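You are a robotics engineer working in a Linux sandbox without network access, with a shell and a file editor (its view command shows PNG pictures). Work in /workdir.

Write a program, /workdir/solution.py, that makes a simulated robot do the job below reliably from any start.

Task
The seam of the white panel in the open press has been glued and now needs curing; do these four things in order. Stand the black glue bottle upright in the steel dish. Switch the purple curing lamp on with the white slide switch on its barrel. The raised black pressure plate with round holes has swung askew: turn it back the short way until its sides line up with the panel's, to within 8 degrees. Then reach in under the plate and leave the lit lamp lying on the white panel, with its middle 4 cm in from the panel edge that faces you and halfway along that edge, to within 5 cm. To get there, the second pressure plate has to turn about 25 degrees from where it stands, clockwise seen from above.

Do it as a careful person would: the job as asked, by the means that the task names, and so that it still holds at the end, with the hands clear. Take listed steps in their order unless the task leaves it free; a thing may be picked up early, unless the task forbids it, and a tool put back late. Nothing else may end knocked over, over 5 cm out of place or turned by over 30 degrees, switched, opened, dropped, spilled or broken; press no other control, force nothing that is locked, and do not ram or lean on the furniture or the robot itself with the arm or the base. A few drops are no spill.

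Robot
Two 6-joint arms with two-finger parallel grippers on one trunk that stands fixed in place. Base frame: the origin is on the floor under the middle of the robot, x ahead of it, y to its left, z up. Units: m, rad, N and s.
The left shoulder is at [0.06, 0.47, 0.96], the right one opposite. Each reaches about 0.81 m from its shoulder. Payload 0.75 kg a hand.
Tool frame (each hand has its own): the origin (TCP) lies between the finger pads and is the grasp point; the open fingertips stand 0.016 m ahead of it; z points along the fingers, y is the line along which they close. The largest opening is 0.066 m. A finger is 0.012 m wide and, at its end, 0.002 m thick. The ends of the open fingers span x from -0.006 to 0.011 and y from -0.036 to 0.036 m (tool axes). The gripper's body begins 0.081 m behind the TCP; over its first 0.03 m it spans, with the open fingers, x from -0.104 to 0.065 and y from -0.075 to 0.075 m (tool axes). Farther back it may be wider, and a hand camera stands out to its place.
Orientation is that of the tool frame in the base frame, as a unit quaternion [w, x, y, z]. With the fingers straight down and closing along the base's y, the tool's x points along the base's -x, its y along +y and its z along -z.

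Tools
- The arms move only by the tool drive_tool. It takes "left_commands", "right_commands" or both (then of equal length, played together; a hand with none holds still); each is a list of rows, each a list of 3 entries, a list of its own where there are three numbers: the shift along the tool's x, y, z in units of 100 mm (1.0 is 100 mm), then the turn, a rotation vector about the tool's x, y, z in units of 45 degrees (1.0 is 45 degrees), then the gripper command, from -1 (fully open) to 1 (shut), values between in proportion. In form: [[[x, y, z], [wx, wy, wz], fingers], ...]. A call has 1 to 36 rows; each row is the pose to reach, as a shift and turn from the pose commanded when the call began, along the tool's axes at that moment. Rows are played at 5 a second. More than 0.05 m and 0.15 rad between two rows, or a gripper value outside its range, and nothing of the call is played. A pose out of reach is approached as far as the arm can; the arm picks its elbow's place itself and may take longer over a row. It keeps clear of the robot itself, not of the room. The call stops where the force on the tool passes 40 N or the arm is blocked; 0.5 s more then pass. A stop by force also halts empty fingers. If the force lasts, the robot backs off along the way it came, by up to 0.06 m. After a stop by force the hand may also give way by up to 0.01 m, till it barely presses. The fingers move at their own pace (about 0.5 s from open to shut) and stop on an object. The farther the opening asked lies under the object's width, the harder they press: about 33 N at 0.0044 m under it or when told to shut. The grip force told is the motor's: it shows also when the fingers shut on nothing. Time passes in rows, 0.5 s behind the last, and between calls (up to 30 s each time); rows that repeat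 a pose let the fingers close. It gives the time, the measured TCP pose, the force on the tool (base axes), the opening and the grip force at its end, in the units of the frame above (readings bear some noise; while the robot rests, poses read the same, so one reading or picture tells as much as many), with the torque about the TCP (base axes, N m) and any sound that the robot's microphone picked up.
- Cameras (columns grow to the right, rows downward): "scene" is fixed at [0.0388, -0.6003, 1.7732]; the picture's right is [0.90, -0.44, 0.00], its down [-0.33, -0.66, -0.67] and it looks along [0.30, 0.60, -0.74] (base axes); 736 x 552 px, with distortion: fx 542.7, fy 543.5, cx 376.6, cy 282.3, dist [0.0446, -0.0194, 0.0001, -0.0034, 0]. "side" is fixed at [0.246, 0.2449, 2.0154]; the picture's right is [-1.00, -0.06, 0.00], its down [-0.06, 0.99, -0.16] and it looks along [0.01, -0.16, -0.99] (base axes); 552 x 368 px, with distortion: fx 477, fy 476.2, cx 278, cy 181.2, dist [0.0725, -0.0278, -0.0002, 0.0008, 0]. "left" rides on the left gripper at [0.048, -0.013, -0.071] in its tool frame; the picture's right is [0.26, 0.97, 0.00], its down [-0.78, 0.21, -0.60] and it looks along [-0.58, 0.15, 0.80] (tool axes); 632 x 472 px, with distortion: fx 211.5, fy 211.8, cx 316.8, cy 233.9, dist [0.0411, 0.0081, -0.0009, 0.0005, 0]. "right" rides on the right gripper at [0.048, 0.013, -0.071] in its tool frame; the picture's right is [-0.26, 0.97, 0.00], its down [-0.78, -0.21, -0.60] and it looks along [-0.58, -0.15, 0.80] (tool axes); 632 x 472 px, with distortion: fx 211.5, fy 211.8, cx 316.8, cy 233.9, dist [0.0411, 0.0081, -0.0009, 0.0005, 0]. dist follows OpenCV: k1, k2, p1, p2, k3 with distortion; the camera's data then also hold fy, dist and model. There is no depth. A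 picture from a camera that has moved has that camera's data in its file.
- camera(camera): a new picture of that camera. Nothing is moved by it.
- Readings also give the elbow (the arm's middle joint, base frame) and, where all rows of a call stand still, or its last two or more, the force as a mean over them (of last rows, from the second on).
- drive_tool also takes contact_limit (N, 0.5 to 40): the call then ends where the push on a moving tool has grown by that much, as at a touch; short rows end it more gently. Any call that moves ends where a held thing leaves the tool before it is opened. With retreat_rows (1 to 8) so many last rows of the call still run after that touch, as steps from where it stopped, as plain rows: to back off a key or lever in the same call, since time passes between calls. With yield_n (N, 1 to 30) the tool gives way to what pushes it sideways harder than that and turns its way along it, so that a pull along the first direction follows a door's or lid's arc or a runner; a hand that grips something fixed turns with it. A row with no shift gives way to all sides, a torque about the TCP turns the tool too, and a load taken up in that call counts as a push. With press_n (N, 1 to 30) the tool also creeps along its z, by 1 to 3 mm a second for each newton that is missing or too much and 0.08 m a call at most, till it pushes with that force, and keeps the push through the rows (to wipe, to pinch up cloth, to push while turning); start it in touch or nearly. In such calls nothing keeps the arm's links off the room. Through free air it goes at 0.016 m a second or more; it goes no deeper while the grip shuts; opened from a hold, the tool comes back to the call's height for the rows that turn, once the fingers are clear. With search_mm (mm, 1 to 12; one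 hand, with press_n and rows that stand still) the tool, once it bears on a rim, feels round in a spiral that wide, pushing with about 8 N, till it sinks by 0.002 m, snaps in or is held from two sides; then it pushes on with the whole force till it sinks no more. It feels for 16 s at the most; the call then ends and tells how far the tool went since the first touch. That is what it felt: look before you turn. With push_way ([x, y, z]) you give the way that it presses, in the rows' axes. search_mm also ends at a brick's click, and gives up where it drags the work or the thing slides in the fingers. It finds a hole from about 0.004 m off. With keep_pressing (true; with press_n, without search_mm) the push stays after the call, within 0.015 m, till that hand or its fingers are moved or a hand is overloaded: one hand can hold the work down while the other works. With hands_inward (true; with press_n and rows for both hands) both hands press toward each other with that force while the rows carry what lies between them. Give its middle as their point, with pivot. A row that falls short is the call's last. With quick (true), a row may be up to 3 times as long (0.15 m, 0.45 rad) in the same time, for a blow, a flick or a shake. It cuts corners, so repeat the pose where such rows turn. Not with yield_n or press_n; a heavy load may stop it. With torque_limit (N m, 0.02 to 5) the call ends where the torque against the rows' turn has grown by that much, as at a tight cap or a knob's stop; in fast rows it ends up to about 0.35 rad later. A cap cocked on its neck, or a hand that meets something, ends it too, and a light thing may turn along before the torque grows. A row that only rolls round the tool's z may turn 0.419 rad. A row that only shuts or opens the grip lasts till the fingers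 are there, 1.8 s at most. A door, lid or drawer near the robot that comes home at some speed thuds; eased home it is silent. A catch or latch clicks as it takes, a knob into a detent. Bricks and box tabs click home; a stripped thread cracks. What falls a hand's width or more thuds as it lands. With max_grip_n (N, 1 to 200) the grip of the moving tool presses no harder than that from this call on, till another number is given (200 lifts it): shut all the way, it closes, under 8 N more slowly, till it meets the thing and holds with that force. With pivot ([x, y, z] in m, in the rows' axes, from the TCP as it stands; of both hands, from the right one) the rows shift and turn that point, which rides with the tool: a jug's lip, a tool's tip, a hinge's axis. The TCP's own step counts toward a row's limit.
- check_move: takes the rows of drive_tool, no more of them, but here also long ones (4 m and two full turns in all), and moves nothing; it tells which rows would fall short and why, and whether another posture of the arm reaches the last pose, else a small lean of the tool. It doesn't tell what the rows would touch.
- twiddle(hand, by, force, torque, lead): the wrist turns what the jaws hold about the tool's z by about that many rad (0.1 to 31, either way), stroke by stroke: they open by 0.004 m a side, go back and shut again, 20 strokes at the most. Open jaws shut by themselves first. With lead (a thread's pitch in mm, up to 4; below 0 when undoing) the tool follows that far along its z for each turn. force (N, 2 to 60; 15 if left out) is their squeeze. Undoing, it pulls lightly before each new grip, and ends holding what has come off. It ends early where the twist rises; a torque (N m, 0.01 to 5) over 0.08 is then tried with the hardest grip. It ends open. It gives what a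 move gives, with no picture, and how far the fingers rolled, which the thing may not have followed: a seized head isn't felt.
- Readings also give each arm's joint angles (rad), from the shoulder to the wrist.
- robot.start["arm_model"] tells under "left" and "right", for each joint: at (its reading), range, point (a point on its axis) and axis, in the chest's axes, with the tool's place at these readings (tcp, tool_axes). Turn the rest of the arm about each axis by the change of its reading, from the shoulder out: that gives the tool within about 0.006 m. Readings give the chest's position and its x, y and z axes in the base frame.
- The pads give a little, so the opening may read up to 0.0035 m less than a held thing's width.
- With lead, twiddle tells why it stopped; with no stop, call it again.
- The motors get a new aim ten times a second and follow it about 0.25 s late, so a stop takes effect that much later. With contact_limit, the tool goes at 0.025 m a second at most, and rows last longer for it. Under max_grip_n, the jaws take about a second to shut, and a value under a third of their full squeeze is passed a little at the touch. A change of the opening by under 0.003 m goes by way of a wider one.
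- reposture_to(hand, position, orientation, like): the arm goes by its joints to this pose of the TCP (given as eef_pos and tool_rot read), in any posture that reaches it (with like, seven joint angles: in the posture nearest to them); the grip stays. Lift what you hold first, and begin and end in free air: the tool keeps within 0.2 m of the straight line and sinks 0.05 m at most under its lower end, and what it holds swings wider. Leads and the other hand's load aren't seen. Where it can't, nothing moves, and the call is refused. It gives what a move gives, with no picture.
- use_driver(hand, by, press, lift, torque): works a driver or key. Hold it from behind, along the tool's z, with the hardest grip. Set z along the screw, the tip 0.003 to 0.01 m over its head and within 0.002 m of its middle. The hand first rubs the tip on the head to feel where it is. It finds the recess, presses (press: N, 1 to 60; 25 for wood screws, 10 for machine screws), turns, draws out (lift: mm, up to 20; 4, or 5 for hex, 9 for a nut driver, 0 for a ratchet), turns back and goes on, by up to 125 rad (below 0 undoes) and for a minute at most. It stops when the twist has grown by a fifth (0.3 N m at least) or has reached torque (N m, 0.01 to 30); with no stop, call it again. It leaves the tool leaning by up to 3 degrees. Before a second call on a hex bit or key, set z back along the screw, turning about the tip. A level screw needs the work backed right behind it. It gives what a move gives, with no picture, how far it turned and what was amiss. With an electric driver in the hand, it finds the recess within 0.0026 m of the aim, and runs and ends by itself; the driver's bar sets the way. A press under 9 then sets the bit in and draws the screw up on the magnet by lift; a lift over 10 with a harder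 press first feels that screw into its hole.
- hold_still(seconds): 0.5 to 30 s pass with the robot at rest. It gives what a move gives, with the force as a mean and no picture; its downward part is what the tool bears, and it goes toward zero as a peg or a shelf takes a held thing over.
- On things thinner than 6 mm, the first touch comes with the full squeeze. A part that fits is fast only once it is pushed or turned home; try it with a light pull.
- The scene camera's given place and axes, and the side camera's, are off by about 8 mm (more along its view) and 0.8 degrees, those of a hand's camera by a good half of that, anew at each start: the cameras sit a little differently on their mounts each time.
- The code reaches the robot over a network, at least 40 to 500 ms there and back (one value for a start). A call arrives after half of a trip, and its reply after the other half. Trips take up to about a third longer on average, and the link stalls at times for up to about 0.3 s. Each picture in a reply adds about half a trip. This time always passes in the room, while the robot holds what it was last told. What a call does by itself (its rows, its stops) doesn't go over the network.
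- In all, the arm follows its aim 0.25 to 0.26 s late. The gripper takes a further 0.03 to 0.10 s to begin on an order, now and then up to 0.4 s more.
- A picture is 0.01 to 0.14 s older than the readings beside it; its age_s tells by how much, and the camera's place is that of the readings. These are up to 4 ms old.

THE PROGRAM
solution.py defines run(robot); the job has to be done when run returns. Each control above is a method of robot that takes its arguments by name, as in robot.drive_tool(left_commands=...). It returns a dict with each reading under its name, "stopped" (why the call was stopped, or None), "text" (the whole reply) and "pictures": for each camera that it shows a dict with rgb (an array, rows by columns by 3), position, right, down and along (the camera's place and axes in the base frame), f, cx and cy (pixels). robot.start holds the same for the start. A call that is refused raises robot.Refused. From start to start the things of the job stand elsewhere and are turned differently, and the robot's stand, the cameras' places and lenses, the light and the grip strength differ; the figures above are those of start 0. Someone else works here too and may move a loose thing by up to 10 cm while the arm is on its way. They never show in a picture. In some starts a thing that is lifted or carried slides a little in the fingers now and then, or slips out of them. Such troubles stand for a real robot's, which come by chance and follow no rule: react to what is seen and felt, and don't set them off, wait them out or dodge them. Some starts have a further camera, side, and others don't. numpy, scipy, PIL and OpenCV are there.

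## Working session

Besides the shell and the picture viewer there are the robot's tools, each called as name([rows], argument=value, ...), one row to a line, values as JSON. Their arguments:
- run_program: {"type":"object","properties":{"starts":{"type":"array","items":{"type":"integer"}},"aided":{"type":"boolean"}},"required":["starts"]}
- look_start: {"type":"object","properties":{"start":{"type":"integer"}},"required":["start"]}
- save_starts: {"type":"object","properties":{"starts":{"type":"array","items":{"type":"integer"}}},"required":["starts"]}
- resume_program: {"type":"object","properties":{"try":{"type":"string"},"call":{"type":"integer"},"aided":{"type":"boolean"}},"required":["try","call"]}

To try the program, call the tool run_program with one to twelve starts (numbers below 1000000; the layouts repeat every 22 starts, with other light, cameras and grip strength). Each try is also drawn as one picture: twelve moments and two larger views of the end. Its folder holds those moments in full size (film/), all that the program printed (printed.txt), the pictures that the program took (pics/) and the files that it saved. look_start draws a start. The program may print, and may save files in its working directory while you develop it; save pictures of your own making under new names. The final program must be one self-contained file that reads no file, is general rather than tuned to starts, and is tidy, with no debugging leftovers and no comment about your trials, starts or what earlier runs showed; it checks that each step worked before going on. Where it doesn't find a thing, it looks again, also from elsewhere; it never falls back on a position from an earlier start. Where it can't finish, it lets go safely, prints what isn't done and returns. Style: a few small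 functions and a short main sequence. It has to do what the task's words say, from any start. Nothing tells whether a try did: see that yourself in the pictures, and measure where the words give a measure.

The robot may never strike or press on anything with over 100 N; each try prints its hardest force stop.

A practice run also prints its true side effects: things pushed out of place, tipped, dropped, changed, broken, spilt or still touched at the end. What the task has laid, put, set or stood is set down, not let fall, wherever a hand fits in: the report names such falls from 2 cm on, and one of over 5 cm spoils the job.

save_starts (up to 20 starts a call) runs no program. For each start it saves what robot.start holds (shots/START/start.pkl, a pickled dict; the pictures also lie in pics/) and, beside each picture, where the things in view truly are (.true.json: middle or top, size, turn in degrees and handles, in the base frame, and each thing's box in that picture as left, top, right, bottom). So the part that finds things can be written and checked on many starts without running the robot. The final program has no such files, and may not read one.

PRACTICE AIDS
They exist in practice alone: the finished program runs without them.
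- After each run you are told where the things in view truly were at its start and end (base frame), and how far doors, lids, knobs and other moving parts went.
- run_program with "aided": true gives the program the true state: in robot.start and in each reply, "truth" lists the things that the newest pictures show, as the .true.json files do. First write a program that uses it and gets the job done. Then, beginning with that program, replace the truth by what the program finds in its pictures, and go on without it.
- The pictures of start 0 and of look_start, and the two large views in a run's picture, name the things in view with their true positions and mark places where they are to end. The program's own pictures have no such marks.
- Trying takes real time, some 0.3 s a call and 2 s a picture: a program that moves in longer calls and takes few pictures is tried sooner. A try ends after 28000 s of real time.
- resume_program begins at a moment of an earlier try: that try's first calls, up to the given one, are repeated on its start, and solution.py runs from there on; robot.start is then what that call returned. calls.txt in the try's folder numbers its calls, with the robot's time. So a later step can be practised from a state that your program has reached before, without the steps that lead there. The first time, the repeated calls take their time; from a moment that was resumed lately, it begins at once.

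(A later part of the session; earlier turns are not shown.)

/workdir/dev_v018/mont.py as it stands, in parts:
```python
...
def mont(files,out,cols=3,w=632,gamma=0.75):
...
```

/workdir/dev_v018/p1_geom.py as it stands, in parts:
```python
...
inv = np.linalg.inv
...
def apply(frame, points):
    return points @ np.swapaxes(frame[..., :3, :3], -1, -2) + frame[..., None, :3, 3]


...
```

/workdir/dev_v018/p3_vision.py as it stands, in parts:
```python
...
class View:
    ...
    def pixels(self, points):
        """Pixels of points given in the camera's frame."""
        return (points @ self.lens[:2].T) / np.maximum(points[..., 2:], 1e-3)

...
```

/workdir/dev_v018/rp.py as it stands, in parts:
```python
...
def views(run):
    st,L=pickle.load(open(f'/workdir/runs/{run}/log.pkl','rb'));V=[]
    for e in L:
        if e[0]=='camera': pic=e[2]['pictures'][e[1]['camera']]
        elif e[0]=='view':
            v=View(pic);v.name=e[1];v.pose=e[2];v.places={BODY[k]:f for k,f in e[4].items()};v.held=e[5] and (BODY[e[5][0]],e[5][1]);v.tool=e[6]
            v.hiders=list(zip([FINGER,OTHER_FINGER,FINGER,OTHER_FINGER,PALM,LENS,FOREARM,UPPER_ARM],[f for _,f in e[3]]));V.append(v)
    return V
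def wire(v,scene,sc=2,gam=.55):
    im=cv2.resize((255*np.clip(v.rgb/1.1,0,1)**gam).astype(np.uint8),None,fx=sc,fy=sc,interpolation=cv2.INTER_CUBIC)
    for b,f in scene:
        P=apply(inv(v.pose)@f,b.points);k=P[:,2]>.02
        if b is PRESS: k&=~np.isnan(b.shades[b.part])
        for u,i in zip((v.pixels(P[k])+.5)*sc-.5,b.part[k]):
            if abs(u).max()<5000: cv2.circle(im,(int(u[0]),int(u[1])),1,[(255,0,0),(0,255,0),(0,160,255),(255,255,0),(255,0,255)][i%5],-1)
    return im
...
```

run_program(starts=[22,23,24,25,26,28,30,33,38,39])

```text
start 22: the program ran to its end; ended at 397 s after 176 calls; force stops 0; side effects: none; picture: runs/018_start22/film.png
truly, at the start (base frame, m): glue bottle middle [0.302, 0.158, 0.861], turned -55.0 degrees; kitting dish middle [0.42, 0.308, 0.821], turned 135.0 degrees; curing lamp switch middle [0.314, -0.14, 0.83], slid to 0.0 (shut 0.0, open 0.008); second pressure plate middle [0.504, -0.007, 1.109], turned to 25.0 degrees (shut 0.0, open 360.0); curing lamp middle [0.322, -0.14, 0.813], turned 178.0 degrees; finished cover panel middle [0.504, -0.007, 0.981], turned 0.0 degrees; lid middle [0.302, 0.158, 0.918], turned -55.0 degrees; second front lifting shoe middle [0.504, -0.147, 0.968], slid to -0.0 (shut 0.0, open 0.022); second back lifting shoe middle [0.504, 0.133, 0.968], slid to -0.0 (shut 0.0, open 0.022)
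truly, at the end (base frame, m): glue bottle middle [0.442, 0.301, 0.875], turned -8.0 degrees; kitting dish middle [0.42, 0.308, 0.821], turned 135.0 degrees; curing lamp switch middle [0.421, -0.007, 1.016], slid to 0.008 (shut 0.0, open 0.008); second pressure plate middle [0.504, -0.007, 1.109], turned to 0.5 degrees (shut 0.0, open 360.0); curing lamp middle [0.405, -0.007, 0.999], turned 0.0 degrees; finished cover panel middle [0.504, -0.007, 0.981], turned 0.0 degrees; lid middle [0.442, 0.301, 0.932], turned -8.0 degrees; second front lifting shoe middle [0.504, -0.147, 0.968], slid to -0.0 (shut 0.0, open 0.022); second back lifting shoe middle [0.504, 0.133, 0.968], slid to -0.0 (shut 0.0, open 0.022); second left lifting shoe middle [0.364, -0.007, 0.968], slid to -0.0 (shut 0.0, open 0.022); second press ram middle [0.502, -0.007, 1.217], slid to 0.11 (shut -0.008, open 0.11)
truly, parts that move: curing lamp switch slides from 0 (shut) to 8 (open) mm: 0 at the start, 0 to 8 on the way, 8 at the end; second pressure plate turns from 0 (shut) to 360 (open) degrees: 25 at the start, 0.5 to 25 on the way, 0.5 at the end; second front lifting shoe slides from 0 (shut) to 22 (open) mm: -0 at the start, -0 to -0 on the way, -0 at the end; second back lifting shoe slides from 0 (shut) to 22 (open) mm: -0 at the start, -0 to -0 on the way, -0 at the end; second left lifting shoe slides from 0 (shut) to 22 (open) mm: -0 at the start, -0 to -0 on the way, -0 at the end; second press ram slides from -8 (shut) to 110 (open) mm: 110 at the start, 110 to 110 on the way, 110 at the end; second turntable turns from 0 (shut) to 360 (open) degrees: 0 at the start, 0 to 0 on the way, 0 at the end

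start 23: the program ran to its end; ended at 341 s after 179 calls; force stops 0; side effects: none; picture: runs/018_start23/film.png
truly, at the start (base frame, m): glue bottle middle [0.364, 0.063, 0.861], turned 65.0 degrees; kitting dish middle [0.39, 0.359, 0.821], turned 79.0 degrees; curing lamp switch middle [0.351, -0.093, 0.83], slid to 0.0 (shut 0.0, open 0.008); second pressure plate middle [0.504, -0.007, 1.109], turned to 25.0 degrees (shut 0.0, open 360.0); curing lamp middle [0.345, -0.087, 0.813], turned -48.0 degrees; finished cover panel middle [0.504, -0.007, 0.981], turned 0.0 degrees; second front lifting shoe middle [0.504, -0.147, 0.968], slid to -0.0 (shut 0.0, open 0.022); second back lifting shoe middle [0.504, 0.133, 0.968], slid to -0.0 (shut 0.0, open 0.022)
truly, at the end (base frame, m): glue bottle middle [0.392, 0.357, 0.875], turned 125.0 degrees; kitting dish middle [0.39, 0.359, 0.821], turned 79.0 degrees; curing lamp switch middle [0.422, -0.005, 1.016], slid to 0.008 (shut 0.0, open 0.008); second pressure plate middle [0.504, -0.007, 1.109], turned to 1.5 degrees (shut 0.0, open 360.0); curing lamp middle [0.406, -0.005, 0.999], turned 0.0 degrees; finished cover panel middle [0.504, -0.007, 0.981], turned 0.0 degrees; second front lifting shoe middle [0.504, -0.147, 0.968], slid to -0.0 (shut 0.0, open 0.022); second back lifting shoe middle [0.504, 0.133, 0.968], slid to -0.0 (shut 0.0, open 0.022); second left lifting shoe middle [0.364, -0.007, 0.968], slid to -0.0 (shut 0.0, open 0.022); second press ram middle [0.502, -0.007, 1.217], slid to 0.11 (shut -0.008, open 0.11)
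truly, parts that move: curing lamp switch slides from 0 (shut) to 8 (open) mm: 0 at the start, 0 to 8 on the way, 8 at the end; second pressure plate turns from 0 (shut) to 360 (open) degrees: 25 at the start, 1.5 to 25 on the way, 1.5 at the end; second front lifting shoe slides from 0 (shut) to 22 (open) mm: -0 at the start, -0 to -0 on the way, -0 at the end; second back lifting shoe slides from 0 (shut) to 22 (open) mm: -0 at the start, -0 to -0 on the way, -0 at the end; second left lifting shoe slides from 0 (shut) to 22 (open) mm: -0 at the start, -0 to -0 on the way, -0 at the end; second press ram slides from -8 (shut) to 110 (open) mm: 110 at the start, 110 to 110 on the way, 110 at the end; second turntable turns from 0 (shut) to 360 (open) degrees: 0 at the start, 0 to 0 on the way, -0 at the end
Setback: the thing is not in front of the hand.

start 24: the program ran to its end; ended at 380 s after 187 calls; force stops 0; side effects: none; picture: runs/018_start24/film.png
truly, at the start (base frame, m): glue bottle middle [0.383, 0.091, 0.861], turned 29.0 degrees; kitting dish middle [0.36, 0.246, 0.821], turned 152.0 degrees; curing lamp switch middle [0.307, -0.053, 0.83], slid to 0.0 (shut 0.0, open 0.008); second pressure plate middle [0.504, -0.057, 1.109], turned to 25.0 degrees (shut 0.0, open 360.0); curing lamp middle [0.304, -0.046, 0.813], turned -67.0 degrees; finished cover panel middle [0.504, -0.057, 0.981], turned 0.0 degrees; second full-turn button middle [0.532, 0.419, 1.223], slid to -0.0 (shut 0.0, open 0.004); lid middle [0.383, 0.091, 0.918], turned 29.0 degrees; second back lifting shoe middle [0.504, 0.083, 0.968], slid to -0.0 (shut 0.0, open 0.022)
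truly, at the end (base frame, m): glue bottle middle [0.359, 0.239, 0.875], turned 30.0 degrees; kitting dish middle [0.36, 0.246, 0.821], turned 152.0 degrees; curing lamp switch middle [0.424, -0.056, 1.016], slid to 0.008 (shut 0.0, open 0.008); second pressure plate middle [0.504, -0.057, 1.109], turned to 1.4 degrees (shut 0.0, open 360.0); curing lamp middle [0.408, -0.056, 0.999], turned 1.0 degrees; finished cover panel middle [0.504, -0.057, 0.981], turned 0.0 degrees; lid middle [0.359, 0.239, 0.932], turned 30.0 degrees; second full-turn button middle [0.532, 0.419, 1.223], slid to -0.0 (shut 0.0, open 0.004); second front lifting shoe middle [0.504, -0.197, 0.968], slid to -0.0 (shut 0.0, open 0.022); second left lifting shoe middle [0.364, -0.057, 0.968], slid to -0.0 (shut 0.0, open 0.022); second press ram middle [0.502, -0.057, 1.217], slid to 0.11 (shut -0.008, open 0.11); second back lifting shoe middle [0.504, 0.083, 0.968], slid to -0.0 (shut 0.0, open 0.022); second turntable middle [0.504, -0.057, 0.944], turned to 0.0 degrees (shut 0.0, open 360.0)
truly, parts that move: curing lamp switch slides from 0 (shut) to 8 (open) mm: 0 at the start, 0 to 8 on the way, 8 at the end; second pressure plate turns from 0 (shut) to 360 (open) degrees: 25 at the start, 1.1 to 25 on the way, 1.4 at the end; second full-turn button slides from 0 (shut) to 4 (open) mm: -0 at the start, -0 to -0 on the way, -0 at the end; second back lifting shoe slides from 0 (shut) to 22 (open) mm: -0 at the start, -0 to -0 on the way, -0 at the end; second left lifting shoe slides from 0 (shut) to 22 (open) mm: -0 at the start, -0 to -0 on the way, -0 at the end; second press ram slides from -8 (shut) to 110 (open) mm: 110 at the start, 110 to 110 on the way, 110 at the end; second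 turntable turns from 0 (shut) to 360 (open) degrees: 0 at the start, 0 to 0 on the way, 0 at the end; second front lifting shoe slides from 0 (shut) to 22 (open) mm: -0 at the start, -0 to -0 on the way, -0 at the end

start 25: the program ran to its end; ended at 336 s after 183 calls; force stops 0; side effects: none; picture: runs/018_start25/film.png
truly, at the start (base frame, m): glue bottle middle [0.41, 0.144, 0.861], turned 155.0 degrees; kitting dish middle [0.375, 0.326, 0.821], turned 54.0 degrees; curing lamp switch middle [0.363, 0.049, 0.83], slid to 0.0 (shut 0.0, open 0.008); second pressure plate middle [0.554, 0.043, 1.109], turned to 25.0 degrees (shut 0.0, open 360.0); curing lamp middle [0.371, 0.051, 0.813], turned -166.0 degrees; finished cover panel middle [0.554, 0.043, 0.981], turned 0.0 degrees; lid middle [0.41, 0.144, 0.918], turned 155.0 degrees; second back lifting shoe middle [0.554, 0.183, 0.968], slid to -0.0 (shut 0.0, open 0.022)
truly, at the end (base frame, m): glue bottle middle [0.379, 0.324, 0.875], turned -170.0 degrees; kitting dish middle [0.375, 0.326, 0.821], turned 54.0 degrees; curing lamp switch middle [0.473, 0.043, 1.016], slid to 0.008 (shut 0.0, open 0.008); second pressure plate middle [0.554, 0.043, 1.109], turned to 0.8 degrees (shut 0.0, open 360.0); curing lamp middle [0.457, 0.043, 0.999], turned 0.0 degrees; finished cover panel middle [0.554, 0.043, 0.981], turned 0.0 degrees; lid middle [0.379, 0.324, 0.932], turned -170.0 degrees; second back lifting shoe middle [0.554, 0.183, 0.968], slid to -0.0 (shut 0.0, open 0.022); second left lifting shoe middle [0.414, 0.043, 0.968], slid to -0.0 (shut 0.0, open 0.022); second front lifting shoe middle [0.554, -0.097, 0.968], slid to -0.0 (shut 0.0, open 0.022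); second press ram middle [0.552, 0.043, 1.217], slid to 0.11 (shut -0.008, open 0.11)
truly, parts that move: curing lamp switch slides from 0 (shut) to 8 (open) mm: 0 at the start, 0 to 8 on the way, 8 at the end; second pressure plate turns from 0 (shut) to 360 (open) degrees: 25 at the start, 0.8 to 25 on the way, 0.8 at the end; second back lifting shoe slides from 0 (shut) to 22 (open) mm: -0 at the start, -0 to -0 on the way, -0 at the end; second left lifting shoe slides from 0 (shut) to 22 (open) mm: -0 at the start, -0 to -0 on the way, -0 at the end; second press ram slides from -8 (shut) to 110 (open) mm: 110 at the start, 110 to 110 on the way, 110 at the end; second front lifting shoe slides from 0 (shut) to 22 (open) mm: -0 at the start, -0 to -0 on the way, -0 at the end; second turntable turns from 0 (shut) to 360 (open) degrees: 0 at the start, 0 to 0 on the way, -0 at the end
Setback: the thing has been moved.

start 26: the program ran to its end; ended at 330 s after 172 calls; force stops 0; side effects: none; picture: runs/018_start26/film.png
truly, at the start (base frame, m): glue bottle middle [0.282, 0.119, 0.861], turned -72.0 degrees; kitting dish middle [0.44, 0.221, 0.821], turned 156.0 degrees; curing lamp switch middle [0.349, -0.088, 0.83], slid to 0.0 (shut 0.0, open 0.008); second pressure plate middle [0.504, -0.007, 1.109], turned to 25.0 degrees (shut 0.0, open 360.0); curing lamp middle [0.354, -0.081, 0.813], turned -126.0 degrees; finished cover panel middle [0.504, -0.007, 0.981], turned 0.0 degrees; lid middle [0.282, 0.119, 0.918], turned -72.0 degrees; second front lifting shoe middle [0.504, -0.147, 0.968], slid to -0.0 (shut 0.0, open 0.022); second back lifting shoe middle [0.504, 0.133, 0.968], slid to -0.0 (shut 0.0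, open 0.022)
truly, at the end (base frame, m): glue bottle middle [0.44, 0.217, 0.875], turned -82.0 degrees; kitting dish middle [0.44, 0.221, 0.821], turned 156.0 degrees; curing lamp switch middle [0.422, -0.004, 1.016], slid to 0.008 (shut 0.0, open 0.008); second pressure plate middle [0.504, -0.007, 1.109], turned to 1.7 degrees (shut 0.0, open 360.0); curing lamp middle [0.406, -0.004, 0.999], turned 1.0 degrees; finished cover panel middle [0.504, -0.007, 0.981], turned 0.0 degrees; lid middle [0.44, 0.217, 0.932], turned -82.0 degrees; second front lifting shoe middle [0.504, -0.147, 0.968], slid to -0.0 (shut 0.0, open 0.022); second back lifting shoe middle [0.504, 0.133, 0.968], slid to -0.0 (shut 0.0, open 0.022); second left lifting shoe middle [0.364, -0.007, 0.968], slid to -0.0 (shut 0.0, open 0.022); second press ram middle [0.502, -0.007, 1.217], slid to 0.11 (shut -0.008, open 0.11)
truly, parts that move: curing lamp switch slides from 0 (shut) to 8 (open) mm: 0 at the start, 0 to 8 on the way, 8 at the end; second pressure plate turns from 0 (shut) to 360 (open) degrees: 25 at the start, 1.7 to 25 on the way, 1.7 at the end; second front lifting shoe slides from 0 (shut) to 22 (open) mm: -0 at the start, -0 to -0 on the way, -0 at the end; second back lifting shoe slides from 0 (shut) to 22 (open) mm: -0 at the start, -0 to -0 on the way, -0 at the end; second left lifting shoe slides from 0 (shut) to 22 (open) mm: -0 at the start, -0 to -0 on the way, -0 at the end; second press ram slides from -8 (shut) to 110 (open) mm: 110 at the start, 110 to 110 on the way, 110 at the end; second turntable turns from 0 (shut) to 360 (open) degrees: 0 at the start, 0 to 0 on the way, -0 at the end

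start 28: the program ran to its end; ended at 495 s after 216 calls; force stops 0; side effects: none; picture: runs/018_start28/film.png
truly, at the start (base frame, m): glue bottle middle [0.43, 0.043, 0.861], turned -125.0 degrees; kitting dish middle [0.397, 0.219, 0.821], turned 107.0 degrees; curing lamp switch middle [0.343, -0.111, 0.83], slid to 0.0 (shut 0.0, open 0.008); second pressure plate middle [0.504, -0.107, 1.109], turned to 25.0 degrees (shut 0.0, open 360.0); curing lamp middle [0.336, -0.116, 0.813], turned 36.0 degrees; finished cover panel middle [0.504, -0.107, 0.981], turned 0.0 degrees; second front lifting shoe middle [0.504, -0.247, 0.968], slid to -0.0 (shut 0.0, open 0.022); second left lifting shoe middle [0.364, -0.107, 0.968], slid to -0.0 (shut 0.0, open 0.022); second press ram middle [0.502, -0.107, 1.217], slid to 0.11 (shut -0.008, open 0.11)
truly, at the end (base frame, m): glue bottle middle [0.4, 0.216, 0.875], turned -115.0 degrees; kitting dish middle [0.397, 0.219, 0.821], turned 107.0 degrees; second pressure plate middle [0.504, -0.107, 1.109], turned to -0.1 degrees (shut 0.0, open 360.0); curing lamp middle [0.406, -0.105, 0.999], turned 0.0 degrees; finished cover panel middle [0.504, -0.107, 0.981], turned 0.0 degrees; lid middle [0.4, 0.216, 0.932], turned -115.0 degrees; second front lifting shoe middle [0.504, -0.247, 0.968], slid to -0.0 (shut 0.0, open 0.022); second left lifting shoe middle [0.364, -0.107, 0.968], slid to -0.0 (shut 0.0, open 0.022); second press ram middle [0.502, -0.107, 1.217], slid to 0.11 (shut -0.008, open 0.11); second turntable middle [0.504, -0.107, 0.944], turned to -0.0 degrees (shut 0.0, open 360.0)
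truly, parts that move: curing lamp switch slides from 0 (shut) to 8 (open) mm: 0 at the start, 0 to 8 on the way, 8 at the end; second pressure plate turns from 0 (shut) to 360 (open) degrees: 25 at the start, -0.1 to 25 on the way, -0.1 at the end; second front lifting shoe slides from 0 (shut) to 22 (open) mm: -0 at the start, -0 to -0 on the way, -0 at the end; second left lifting shoe slides from 0 (shut) to 22 (open) mm: -0 at the start, -0 to -0 on the way, -0 at the end; second press ram slides from -8 (shut) to 110 (open) mm: 110 at the start, 110 to 110 on the way, 110 at the end; second back lifting shoe slides from 0 (shut) to 22 (open) mm: -0 at the start, -0 to -0 on the way, -0 at the end; second turntable turns from 0 (shut) to 360 (open) degrees: 0 at the start, 0 to 0 on the way, -0 at the end

start 30: the program ran to its end; ended at 355 s after 175 calls; force stops 0; side effects: none; picture: runs/018_start30/film.png
truly, at the start (base frame, m): glue bottle middle [0.242, 0.088, 0.861], turned 178.0 degrees; kitting dish middle [0.303, 0.298, 0.821], turned -83.0 degrees; curing lamp switch middle [0.313, -0.056, 0.83], slid to 0.0 (shut 0.0, open 0.008); second pressure plate middle [0.504, -0.007, 1.109], turned to 25.0 degrees (shut 0.0, open 360.0); curing lamp middle [0.307, -0.062, 0.813], turned 47.0 degrees; finished cover panel middle [0.504, -0.007, 0.981], turned 0.0 degrees; second full-turn button middle [0.532, 0.469, 1.223], slid to -0.0 (shut 0.0, open 0.004); second speed switch middle [0.54, 0.554, 1.227], turned to 90.0 degrees (shut 0.0, open 90.0); second back lifting shoe middle [0.504, 0.133, 0.968], slid to -0.0 (shut 0.0, open 0.022)
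truly, at the end (base frame, m): glue bottle middle [0.309, 0.302, 0.875], turned -147.0 degrees; kitting dish middle [0.303, 0.298, 0.821], turned -83.0 degrees; curing lamp switch middle [0.422, -0.006, 1.016], slid to 0.008 (shut 0.0, open 0.008); second pressure plate middle [0.504, -0.007, 1.109], turned to 2.7 degrees (shut 0.0, open 360.0); curing lamp middle [0.406, -0.006, 0.999], turned 0.0 degrees; finished cover panel middle [0.504, -0.007, 0.981], turned 0.0 degrees; lid middle [0.309, 0.302, 0.932], turned -147.0 degrees; second full-turn button middle [0.532, 0.469, 1.223], slid to -0.0 (shut 0.0, open 0.004); second speed switch middle [0.54, 0.554, 1.227], turned to 90.0 degrees (shut 0.0, open 90.0); second front lifting shoe middle [0.504, -0.147, 0.968], slid to -0.0 (shut 0.0, open 0.022); second back lifting shoe middle [0.504, 0.133, 0.968], slid to -0.0 (shut 0.0, open 0.022); second left lifting shoe middle [0.364, -0.007, 0.968], slid to -0.0 (shut 0.0, open 0.022); second press ram middle [0.502, -0.007, 1.217], slid to 0.11 (shut -0.008, open 0.11)
truly, parts that move: curing lamp switch slides from 0 (shut) to 8 (open) mm: 0 at the start, 0 to 8 on the way, 8 at the end; second pressure plate turns from 0 (shut) to 360 (open) degrees: 25 at the start, 2.7 to 25 on the way, 2.7 at the end; second full-turn button slides from 0 (shut) to 4 (open) mm: -0 at the start, -0 to -0 on the way, -0 at the end; second speed switch turns from 0 (shut) to 90 (open) degrees: 90 at the start, 90 to 90 on the way, 90 at the end; second back lifting shoe slides from 0 (shut) to 22 (open) mm: -0 at the start, -0 to -0 on the way, -0 at the end; second left lifting shoe slides from 0 (shut) to 22 (open) mm: -0 at the start, -0 to -0 on the way, -0 at the end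; second press ram slides from -8 (shut) to 110 (open) mm: 110 at the start, 110 to 110 on the way, 110 at the end; second front lifting shoe slides from 0 (shut) to 22 (open) mm: -0 at the start, -0 to -0 on the way, -0 at the end
Setback: the thing is not in front of the hand.

start 33: the program ran to its end; ended at 359 s after 180 calls; force stops 0; side effects: none; picture: runs/018_start33/film.png
truly, at the start (base frame, m): glue bottle middle [0.377, 0.074, 0.861], turned -95.0 degrees; kitting dish middle [0.403, 0.279, 0.821], turned -41.0 degrees; curing lamp switch middle [0.348, -0.12, 0.83], slid to 0.0 (shut 0.0, open 0.008); second pressure plate middle [0.504, -0.057, 1.109], turned to 25.0 degrees (shut 0.0, open 360.0); curing lamp middle [0.345, -0.127, 0.813], turned 61.0 degrees; finished cover panel middle [0.504, -0.057, 0.981], turned 0.0 degrees; second full-turn button middle [0.532, 0.419, 1.223], slid to -0.0 (shut 0.0, open 0.004); second front lifting shoe middle [0.504, -0.197, 0.968], slid to -0.0 (shut 0.0, open 0.022); lid middle [0.377, 0.074, 0.918], turned -95.0 degrees; second back lifting shoe middle [0.504, 0.083, 0.968], slid to -0.0 (shut 0.0, open 0.022)
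truly, at the end (base frame, m): glue bottle middle [0.404, 0.277, 0.875], turned -66.0 degrees; kitting dish middle [0.403, 0.279, 0.821], turned -41.0 degrees; curing lamp switch middle [0.423, -0.055, 1.016], slid to 0.008 (shut 0.0, open 0.008); second pressure plate middle [0.504, -0.057, 1.109], turned to 1.4 degrees (shut 0.0, open 360.0); curing lamp middle [0.407, -0.055, 0.999], turned 0.0 degrees; finished cover panel middle [0.504, -0.057, 0.981], turned 0.0 degrees; lid middle [0.404, 0.277, 0.932], turned -66.0 degrees; second full-turn button middle [0.532, 0.419, 1.223], slid to -0.0 (shut 0.0, open 0.004); second front lifting shoe middle [0.504, -0.197, 0.968], slid to -0.0 (shut 0.0, open 0.022); second left lifting shoe middle [0.364, -0.057, 0.968], slid to -0.0 (shut 0.0, open 0.022); second press ram middle [0.502, -0.057, 1.217], slid to 0.11 (shut -0.008, open 0.11); second back lifting shoe middle [0.504, 0.083, 0.968], slid to -0.0 (shut 0.0, open 0.022); second turntable middle [0.504, -0.057, 0.944], turned to -0.0 degrees (shut 0.0, open 360.0)
truly, parts that move: curing lamp switch slides from 0 (shut) to 8 (open) mm: 0 at the start, 0 to 8 on the way, 8 at the end; second pressure plate turns from 0 (shut) to 360 (open) degrees: 25 at the start, 0.8 to 25 on the way, 1.4 at the end; second full-turn button slides from 0 (shut) to 4 (open) mm: -0 at the start, -0 to -0 on the way, -0 at the end; second front lifting shoe slides from 0 (shut) to 22 (open) mm: -0 at the start, -0 to -0 on the way, -0 at the end; second back lifting shoe slides from 0 (shut) to 22 (open) mm: -0 at the start, -0 to -0 on the way, -0 at the end; second left lifting shoe slides from 0 (shut) to 22 (open) mm: -0 at the start, -0 to -0 on the way, -0 at the end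; second press ram slides from -8 (shut) to 110 (open) mm: 110 at the start, 110 to 110 on the way, 110 at the end; second turntable turns from 0 (shut) to 360 (open) degrees: 0 at the start, 0 to 0 on the way, -0 at the end
Setback: the thing has been moved.

start 38: the program ran to its end; ended at 338 s after 184 calls; force stops 0; side effects: none; picture: runs/018_start38/film.png
truly, at the start (base frame, m): glue bottle middle [0.377, 0.127, 0.861], turned -88.0 degrees; kitting dish middle [0.285, 0.254, 0.821], turned -85.0 degrees; curing lamp switch middle [0.388, -0.038, 0.83], slid to 0.0 (shut 0.0, open 0.008); second pressure plate middle [0.504, -0.007, 1.109], turned to 25.0 degrees (shut 0.0, open 360.0); curing lamp middle [0.386, -0.046, 0.813], turned 72.0 degrees; finished cover panel middle [0.504, -0.007, 0.981], turned 0.0 degrees; second front lifting shoe middle [0.504, -0.147, 0.968], slid to -0.0 (shut 0.0, open 0.022); lid middle [0.377, 0.127, 0.918], turned -88.0 degrees
truly, at the end (base frame, m): glue bottle middle [0.289, 0.254, 0.875], turned -109.0 degrees; kitting dish middle [0.285, 0.254, 0.821], turned -85.0 degrees; curing lamp switch middle [0.428, -0.005, 1.016], slid to 0.008 (shut 0.0, open 0.008); second pressure plate middle [0.504, -0.007, 1.109], turned to 1.0 degrees (shut 0.0, open 360.0); curing lamp middle [0.412, -0.005, 0.999], turned 0.0 degrees; finished cover panel middle [0.504, -0.007, 0.981], turned 0.0 degrees; lid middle [0.289, 0.254, 0.932], turned -109.0 degrees; second back lifting shoe middle [0.504, 0.133, 0.968], slid to -0.0 (shut 0.0, open 0.022); second front lifting shoe middle [0.504, -0.147, 0.968], slid to -0.0 (shut 0.0, open 0.022); second left lifting shoe middle [0.364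, -0.007, 0.968], slid to -0.0 (shut 0.0, open 0.022); second press ram middle [0.502, -0.007, 1.217], slid to 0.11 (shut -0.008, open 0.11)
truly, parts that move: curing lamp switch slides from 0 (shut) to 8 (open) mm: 0 at the start, 0 to 8 on the way, 8 at the end; second pressure plate turns from 0 (shut) to 360 (open) degrees: 25 at the start, 1 to 25 on the way, 1 at the end; second front lifting shoe slides from 0 (shut) to 22 (open) mm: -0 at the start, -0 to -0 on the way, -0 at the end; second left lifting shoe slides from 0 (shut) to 22 (open) mm: -0 at the start, -0 to -0 on the way, -0 at the end; second press ram slides from -8 (shut) to 110 (open) mm: 110 at the start, 110 to 110 on the way, 110 at the end; second back lifting shoe slides from 0 (shut) to 22 (open) mm: -0 at the start, -0 to -0 on the way, -0 at the end; second turntable turns from 0 (shut) to 360 (open) degrees: 0 at the start, 0 to 0 on the way, -0 at the end
Setback: the left arm was stopped: stopped in row 11 (left hand): the held thing left the tool; the commanded pose is now the measured one.

start 39: the program ran to its end; ended at 321 s after 172 calls; force stops 0; side effects: none; picture: runs/018_start39/film.png
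truly, at the start (base frame, m): glue bottle middle [0.247, 0.145, 0.861], turned 122.0 degrees; kitting dish middle [0.306, 0.296, 0.821], turned 167.0 degrees; curing lamp switch middle [0.311, -0.018, 0.83], slid to 0.0 (shut 0.0, open 0.008); second pressure plate middle [0.504, -0.007, 1.109], turned to 25.0 degrees (shut 0.0, open 360.0); curing lamp middle [0.316, -0.025, 0.813], turned 125.0 degrees; finished cover panel middle [0.504, -0.007, 0.981], turned 0.0 degrees; second speed switch middle [0.54, 0.554, 1.227], turned to 90.0 degrees (shut 0.0, open 90.0); second zero button middle [0.532, 0.639, 1.223], slid to -0.0 (shut 0.0, open 0.004); lid middle [0.247, 0.145, 0.918], turned 122.0 degrees; second front lifting shoe middle [0.504, -0.147, 0.968], slid to -0.0 (shut 0.0, open 0.022); second back lifting shoe middle [0.504, 0.133, 0.968], slid to -0.0 (shut 0.0, open 0.022)
truly, at the end (base frame, m): glue bottle middle [0.307, 0.298, 0.875], turned 158.0 degrees; kitting dish middle [0.306, 0.296, 0.821], turned 167.0 degrees; curing lamp switch middle [0.428, -0.005, 1.016], slid to 0.008 (shut 0.0, open 0.008); second pressure plate middle [0.504, -0.007, 1.109], turned to 0.0 degrees (shut 0.0, open 360.0); curing lamp middle [0.412, -0.005, 0.999], turned 0.0 degrees; finished cover panel middle [0.504, -0.007, 0.981], turned 0.0 degrees; lid middle [0.307, 0.298, 0.932], turned 158.0 degrees; second speed switch middle [0.54, 0.554, 1.227], turned to 90.0 degrees (shut 0.0, open 90.0); second front lifting shoe middle [0.504, -0.147, 0.968], slid to -0.0 (shut 0.0, open 0.022); second back lifting shoe middle [0.504, 0.133, 0.968], slid to -0.0 (shut 0.0, open 0.022); second zero button middle [0.532, 0.639, 1.223], slid to -0.0 (shut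 0.0, open 0.004); second left lifting shoe middle [0.364, -0.007, 0.968], slid to -0.0 (shut 0.0, open 0.022); second press ram middle [0.502, -0.007, 1.217], slid to 0.11 (shut -0.008, open 0.11)
truly, parts that move: curing lamp switch slides from 0 (shut) to 8 (open) mm: 0 at the start, 0 to 8 on the way, 8 at the end; second pressure plate turns from 0 (shut) to 360 (open) degrees: 25 at the start, 0 to 25 on the way, 0 at the end; second speed switch turns from 0 (shut) to 90 (open) degrees: 90 at the start, 90 to 90 on the way, 90 at the end; second zero button slides from 0 (shut) to 4 (open) mm: -0 at the start, -0 to -0 on the way, -0 at the end; second front lifting shoe slides from 0 (shut) to 22 (open) mm: -0 at the start, -0 to -0 on the way, -0 at the end; second back lifting shoe slides from 0 (shut) to 22 (open) mm: -0 at the start, -0 to -0 on the way, -0 at the end; second left lifting shoe slides from 0 (shut) to 22 (open) mm: -0 at the start, -0 to -0 on the way, -0 at the end; second press ram slides from -8 (shut) to 110 (open) mm: 110 at the start, 110 to 110 on the way, 110 at the end
```

```bash
cd /workdir/dev; python3 ev.py 018; python3 sw.py 018 | cut -c1-200 | head -30
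```

```text
018_start22 37 F26 8:dish[18, -10, 0] dn2.8/12 13:dish[-14, 8, 0] sw0.17 dn-1.8/24 sw0.91 sw0.91 dn1.3/18 dn0.4/11 | big 
018_start23 39 F32 dn0.5/14 dn0.9/14 sw0.11 dn-1./22 sw0.98 sw0.98 dn-1./12 | big 2:10.3/223/0.8
018_start24 38 F31 dn3.9/11 sw0.06 dn-1.4/21 sw0.96 sw0.96 dn-1.7/12 dn0.1/10 | big 3:9.5/87/0.62 10:10.5/58/0.59
018_start25 36 F34 dn7.7/12 13:lamp[-15, 66, 0] sw0.1 dn1.1/26 sw0.93 sw0.93 dn-2./10 dn1.5/15 | big 8:10.0/124/0.77 12:9.3/121/0.72
018_start26 37 F28 dn4.7/14 dn3.2/15 sw0.11 dn0.9/24 sw0.94 sw0.94 dn-0.1/14 | big 11:18.5/68/0.78
018_start28 44 F33 dn3.5/15 12:bottle[7, -10, -20] dn7.6/11 dn-1.1/14 sw0.08 dn0.3/26 sw0.91 sw0.91 dn-0.4/15 | big 9:12.3/59/0.76 17:16.4/86/0.85
018_start30 37 F36 dn4.2/10 14:lamp[23, 67, 4] 14:dish[-10, -16, 0] dn1.6/11 sw0.09 dn0.9/25 sw0.93 sw0.93 dn-0.6/18 | big 8:11.5/98/0.69
018_start33 37 F31 dn5.1/16 15:lamp[-16, 70, -1] dn0.3/11 sw0.08 dn0.8/23 sw0.92 sw0.92 dn-0.2/10 | big 
018_start38 40 F29 dn4.4/12 dn1.1/16 sw0.05 dn0.9/18 sw0.93 sw0.93 dn-2.4/12 | big 14:18.8/72/0.54
018_start39 34 F32 dn3.5/14 sw0.09 dn-1.8/23 sw0.96 sw0.96 dn-1.1/14 dn0.5/12 | big 8:17.5/84/0.58
018_start22 [ 1.2  2.2 -1.8] 24 | 2.3,0.1,0(10) 7.0,0.1,0(11) 8.2,0.4,0(10)C 11.3,1.4,0(10) 12.5,1.2,0(18) 14.0,1.5,1(6) 16.6,1.7,0(1) 16.9,1.9,1(-3) 16.3,1.4,2(-4) 15.5,1.4,2(-7) 13.6,3.5,4(-8) 16.5,
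018_start23 [ 1.3  0.7 -1. ] 22 | 6.6,0.1,0(20)C 8.1,-0.1,0(22) 10.8,-0.9,0(24) 13.8,-0.8,0(25) 14.2,-0.4,0(8) 14.3,-0.0,0(5) 15.4,0.3,1(6) 15.5,0.4,1(0) 13.6,2.4,1(-0) 13.8,2.0,1(-6) 14.9,0.2,3(-8) 1
018_start24 [-0.4 -1.9 -1.4] 21 | 4.1,-0.2,0(19) 8.0,0.2,0(22)C 13.2,0.9,0(22) 13.5,1.1,0(12) 13.7,1.1,1(9) 14.5,1.5,1(9) 14.7,1.4,0(6) 14.3,1.4,1(3) 13.9,1.5,1(-0) 14.0,1.3,1(-0) 13.3,0.5,1(-4) 9.9,-
018_start25 [ 2.  -0.3  1.1] 26 | 4.9,-0.0,0(14) 7.9,-0.4,0(11)C 10.2,-1.7,0(10) 11.7,-2.2,0(19) 15.3,-3.5,0(6) 16.1,-2.5,0(6) 16.2,-2.5,0(-1) 16.2,-4.1,0(-5) 12.9,-5.4,1(-6) 13.8,-2.8,2(-6) 12.2,-2.3
018_start26 [1.6 1.6 0.9] 24 | 3.1,-0.2,0(16) 7.4,-0.4,-0(17)C 9.9,-0.7,0(12) 12.3,-1.1,0(14) 17.8,-2.8,0(7) 16.9,-2.9,0(1) 16.5,-2.8,1(-3) 15.3,-2.0,1(-6) 14.0,-1.7,4(-10) 12.6,-1.3,6(-5) 12.3,-2.1,3
018_start28 [1.  2.2 0.3] 26 | 5.8,0.3,0(23)C 7.9,-0.7,-0(25) 10.3,-1.3,-0(24) 12.4,-1.5,-0(28) 13.9,0.6,0(8) 15.5,2.1,1(3) 14.5,1.7,0(-1) 11.3,-1.5,1(-6) 11.9,-0.2,2(-11) 15.7,-0.9,5(-7) 16.0,1.8,28(
018_start30 [1.3 0.8 0.9] 25 | 2.0,-0.4,0(22) 7.6,0.0,0(24)C 8.5,-0.3,-0(27) 13.8,0.1,-0(26) 14.3,0.6,0(8) 16.7,3.3,1(4) 16.0,3.3,0(0) 13.8,-0.8,1(-3) 13.0,-1.5,1(-4) 15.0,3.4,2(-9) 15.2,-1.0,5(-8) 14
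018_start33 [1.4 1.5 0.8] 23 | 4.4,0.1,0(18) 6.8,-0.2,0(23)C 10.6,-2.0,0(23) 12.4,-1.7,0(24) 12.6,-1.2,0(4) 12.6,0.0,0(-2) 12.1,-0.5,1(-2) 13.0,-1.4,2(-2) 12.4,-2.0,1(-6) 11.3,-1.5,3(-11) 13.4,-0.8,4(
018_start38 [0.6 1.  0.9] 18 | 5.9,-0.7,-0(11) 8.4,-1.5,-0(12)C 13.6,-2.5,0(13) 14.8,0.1,1(-6) 15.0,-0.6,2(-10) 15.8,-4.5,5(-5) 13.9,-2.9,30(-10) lamp [10 -3] 0.93
018_start39 [-0.2 -0.1 -1.8] 23 | 1.9,-0.4,0(21) 8.1,-0.3,0(20)C 8.4,-0.5,-0(21) 8.9,-1.0,-0(21) 11.3,-1.8,-0(18) 11.5,-1.7,0(17) 13.2,0.0,-0(13) 21.2,5.8,0(9) 21.1,5.9,0(10) 13.4,1.2,1(5) 12.6,0.8,1(
```

```bash
cd /workdir/runs; f(){ grep -v "^    \|^settle\|seen plate\|^roll\|^route" $1/say.txt | sed 's/  */ /g' | awk '/^ seen/{printf "%s",$0;next}{printf "\n%s",$0}' | cut -c1-190; }; f 018_start22 | sed -n '4,26p'; echo; f 018_start28 | sed -n '4,40p'
```

```text
look 0 l [-0.239 0.365 1.148] [-35. 84. -5.] d 5.6 2.5 252 0.74 seen lamp [-0.183 -0.124 0.804] 179.5 1.0 seen dish [-0.084 0.314 0.8 ] 0.0 1.0 seen bottle [-0.203 0.166 0.8 ] 0.0 1.0
look 1 r [-0.225 -0.357 1.151] [-11. 79. -39.] d 12.5 6.9 171 0.79 seen lamp [-0.181 -0.13 0.799] 178.5 1.0
PRINT STEP standing the glue bottle in the dish
look 2 l [-0.25 0.256 1.055] [-59. 65. -0.] d 4.8 0.6 259 0.86 seen lamp [-0.181 -0.135 0.801] 178.5 1.0 seen dish [-0.082 0.312 0.8 ] 0.0 1.0 seen bottle [-0.203 0.162 0.801] 0.0 1.0
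plan left 37 [-0.203 0.162 0.875] [-20. 48. 0.] to [-0.082 0.312 0.812] 48
look 3 l [-0.232 0.221 0.958] [-18. 56. 10.] d 6.1 0.9 136 0.65 seen lamp [-0.18 -0.135 0.798] 177.8 1.0 seen dish [-0.086 0.316 0.8 ] 0.0 1.0 seen bottle [-0.203 0.166 0.802] 0.0 1.0
look 4 l [-0.239 0.177 0.92 ] [-20. 48. 1.] d 1.2 0.2 115 0.83 seen lamp [-0.179 -0.139 0.798] 179.4 1.0 seen dish [-0.084 0.314 0.8 ] 0.0 1.0 seen bottle [-0.203 0.165 0.802] 0.0 1.0
grip 0.0448
look 5 l [-0.201 0.165 0.881] [-20. 48. 0.] d 2.0 0.2 32 0.78
hand [81.2, 79.4] [3.5, -0.7, -1.3, -0.8, -1.5, 0.7] seen lamp [-0.179 -0.137 0.798] 179.6 1.0 seen dish [-0.082 0.312 0.8 ] 0.0 1.0
look 6 l [-0.153 0.236 0.951] [-0. 50. -2.] d 0.0 0.0 25 0.38
hand [70.9, 78.5] [1.3, -0.6, -5.2, -0.1, -2.7, 0.2] seen dish [-0.082 0.32 0.8 ] 0.0 1.0
look 7 l [-0.076 0.324 0.944] [26. 53. -4.] d 2.0 0.3 49 0.92
hand [83.8, 84.0] [-0.9, 0.4, 4.8, 0.0, 2.6, 0.1]
look 8 r [-0.219 0.196 0.934] [38. 37. -1.] d 5.7 0.8 69 0.73 seen dish [-0.064 0.31 0.8 ] 0.0 1.0
look 9 l [-0.074 0.324 0.945] [26. 53. -4.] d 0.2 0.0 50 0.91
hand [82.6, 83.7] [-0.1, 0.2, 0.7, -0.0, 0.3, -0.1]
look 10 l [-0.063 0.313 0.941] [26. 49. -2.] d 1.0 0.2 52 0.87
hand [88.0, 88.0] [-0.0, 0.0, 0.2, -0.1, 0.1, -0.1]
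look 11 r [-0.223 0.175 0.893] [40. 20. -1.] d 7.9 1.0 63 0.69 seen dish [-0.068 0.31 0.8 ] 0.0 1.0
down [1.5 0.1 2.8] 12
look 12 l [-0.06 0.312 0.89 ] [26. 49. -2.] d 0.2 0.1 34 0.94
hand [73.4, 71.4] [0.1, 0.1, 0.1, 0.1, -0.6, -0.1]

look 0 l [-0.234 0.464 1.15 ] [-14. 82. 17.] d 3.8 2.9 216 0.66 seen dish [-0.106 0.324 0.8 ] 0.0 1.0
look 1 r [-0.23 -0.251 1.151] [ 4. 80. -28.] d 6.4 5.3 234 0.87
PRINT STEP standing the glue bottle in the dish
look 2 l [-0.2 0.401 1.035] [-40. 66. -1.] d 1.2 0.4 179 0.71 seen dish [-0.106 0.324 0.8 ] 0.0 1.0 seen bottle [-0.073 0.148 0.8 ] 0.0 1.0
look 3 l [-0.21 0.173 0.976] [-59. 66. 1.] d 4.2 0.2 200 0.81 seen lamp [-0.168 -0.007 0.802] 38.0 1.0 seen bottle [-0.074 0.15 0.801] 0.0 1.0
plan left 18 [-0.077 0.154 0.878] [-60. 32. 0.] to [-0.106 0.324 0.812] 12
look 4 l [-0.106 0.21 0.915] [-72. 41. 0.] d 2.0 0.4 173 0.67 seen lamp [-0.167 -0.011 0.8 ] 36.1 1.0 seen bottle [-0.074 0.151 0.803] 0.0 1.0
look 5 l [-0.101 0.2 0.917] [-59. 32. 0.] d 0.8 0.1 161 0.79 seen lamp [-0.167 -0.012 0.8 ] 35.8 1.0 seen bottle [-0.075 0.152 0.803] 0.0 1.0
grip 0.0452
look 6 l [-0.078 0.156 0.879] [-60. 33. 0.] d 0.6 0.1 104 0.93
hand [60.1, 59.0] [0.3, -0.3, -0.1, -0.1, -0.8, 0.3] seen lamp [-0.167 -0.009 0.801] 36.5 1.0
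look 7 l [-0.083 0.226 0.951] [-56. 30. -5.] d 0.6 0.1 88 0.94
hand [40.6, 40.6] [-0.1, -0.1, 0.2, 0.0, -0.2, -0.1]
look 8 l [-0.108 0.33 0.948] [-48. 32. -0.] d 0.8 0.1 88 0.93
hand [15.5, 22.9] [-2.6, -0.7, 4.9, 0.4, -1.5, -0.2] seen lamp [-0.167 -0.009 0.8 ] 36.2 1.0
look 9 r [-0.204 0.218 0.992] [38. 52. -1.] d 12.3 1.3 59 0.76 seen dish [-0.1 0.322 0.8 ] 0.0 1.0
down [ 1.4 -0.2 3.5] 15
look 10 l [-0.109 0.327 0.893] [-48. 33. -0.] d 0.6 0.1 92 0.86
hand [51.2, 51.2] [0.1, 0.1, -0.1, 0.1, -0.3, 0.1] seen lamp [-0.166 -0.012 0.8 ] 37.4 1.0
look 11 l [-0.198 0.467 1.029] [-61. 51. -1.] d 1.1 0.3 238 0.74 seen dish [-0.108 0.328 0.8 ] 0.0 1.0 seen bottle [-0.113 0.333 0.838] -50.6 0.21
look 12 l [-0.121 0.364 0.952] [-61. 50. -0.] d 1.0 0.2 188 0.75 seen dish [-0.106 0.326 0.8 ] 0.0 1.0 seen bottle [-0.106 0.323 0.818] 0.0 1.0
plan left 38 [-0.106 0.323 0.892] [ 40. 26. 180.] to [-0.106 0.326 0.812] 0
look 13 l [-0.188 0.38 0.939] [ 41. 40. -161.] d 1.7 0.3 85 0.82 seen dish [-0.106 0.328 0.8 ] 0.0 1.0 seen bottle [-0.108 0.323 0.818] 0.0 1.0
look 14 l [-0.147 0.291 0.917] [ 40. 26. -179.] d 0.4 0.2 46 0.87 seen dish [-0.106 0.328 0.8 ] 0.0 1.0 seen bottle [-0.107 0.321 0.818] 0.0 1.0
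grip 0.0434
look 15 l [-0.105 0.32 0.894] [ 40. 26. -179.] d 0.4 0.1 34 0.79
hand [52.7, 53.7] [-0.5, 0.4, 1.5, -0.1, -1.2, 0.1]
look 16 l [-0.109 0.331 0.941] [ 40. 25. 180.] d 0.2 0.2 47 0.98
hand [31.2, 32.0] [1.7, -0.5, -2.0, -0.1, 1.0, -0.3] seen dish [-0.106 0.324 0.8 ] 0.0 1.0
look 17 r [-0.316 0.252 0.886] [21. 21. -1.] d 16.4 1.6 86 0.85
look 18 r [-0.264 0.186 0.886] [39. 21. -2.] d 3.3 0.4 74 0.81
look 19 r [-0.312 0.048 0.996] [22. 49. 2.] d 2.4 0.5 161 0.81 seen lamp [-0.17 -0.009 0.802] 36.5 1.0 seen dish [-0.11 0.326 0.8 ] 0.0 1.0
down [2.1 1.5 7.6] 11
look 20 l [-0.105 0.323 0.893] [ 40. 25. -180.] d 0.7 0.1 38 0.83
hand [79.2, 74.4] [-2.7, 0.1, -3.9, -0.4, 2.4, -0.5]
look 21 l [-0.19 0.255 0.952] [ 40. 35. -180.] d 1.3 0.4 87 0.78 seen dish [-0.106 0.33 0.8 ] 0.0 1.0 seen bottle [-0.105 0.324 0.817] 0.0 1.0
PRINT STEP switching the lamp on
```

```bash
cd /workdir/dev; export OMP_NUM_THREADS=1 OPENBLAS_NUM_THREADS=1; grep -A8 "^look 11 " ../runs/018_start28/say.txt | cut -c1-150; python3 - <<'E'
from rp import *
V=views('018_start28');W=views('018_start22')
def crop(v,pt,wirey):
    im=wire(v,list(v.places.items()) if wirey else [],3);c=(v.pixels(apply(inv(v.pose),np.array(pt)))[0]*3).astype(int)
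    im=cv2.copyMakeBorder(im,300,300,300,300,0);return im[c[1]:c[1]+600,c[0]:c[0]+600]
mont([crop(V[11],[-.106,.324,.86],0),crop(V[11],[-.106,.324,.86],1),cv2.resize(wire(W[8],list(W[8].places.items())),(800,600)),cv2.resize(wire(W[11],list(W[11].places.items())),(800,600))],'/workdir/m0.png',2,700,1)
E
```

```text
look 11 l [-0.198  0.467  1.029] [-61.  51.  -1.] d 1.1 0.3 238 0.74
    lamp []
    dish 1.04 [-0.11, 0.33] 0.8
  seen dish [-0.108  0.328  0.8  ] 0.0 1.0
    bottle 1 [22]
    bottle 7 [25, 23, 23, 20, 2, 1, -26]
    bottle 7 [32, 18]
  seen bottle [-0.113  0.333  0.838] -50.6 0.21
    plate 54 24.0
```

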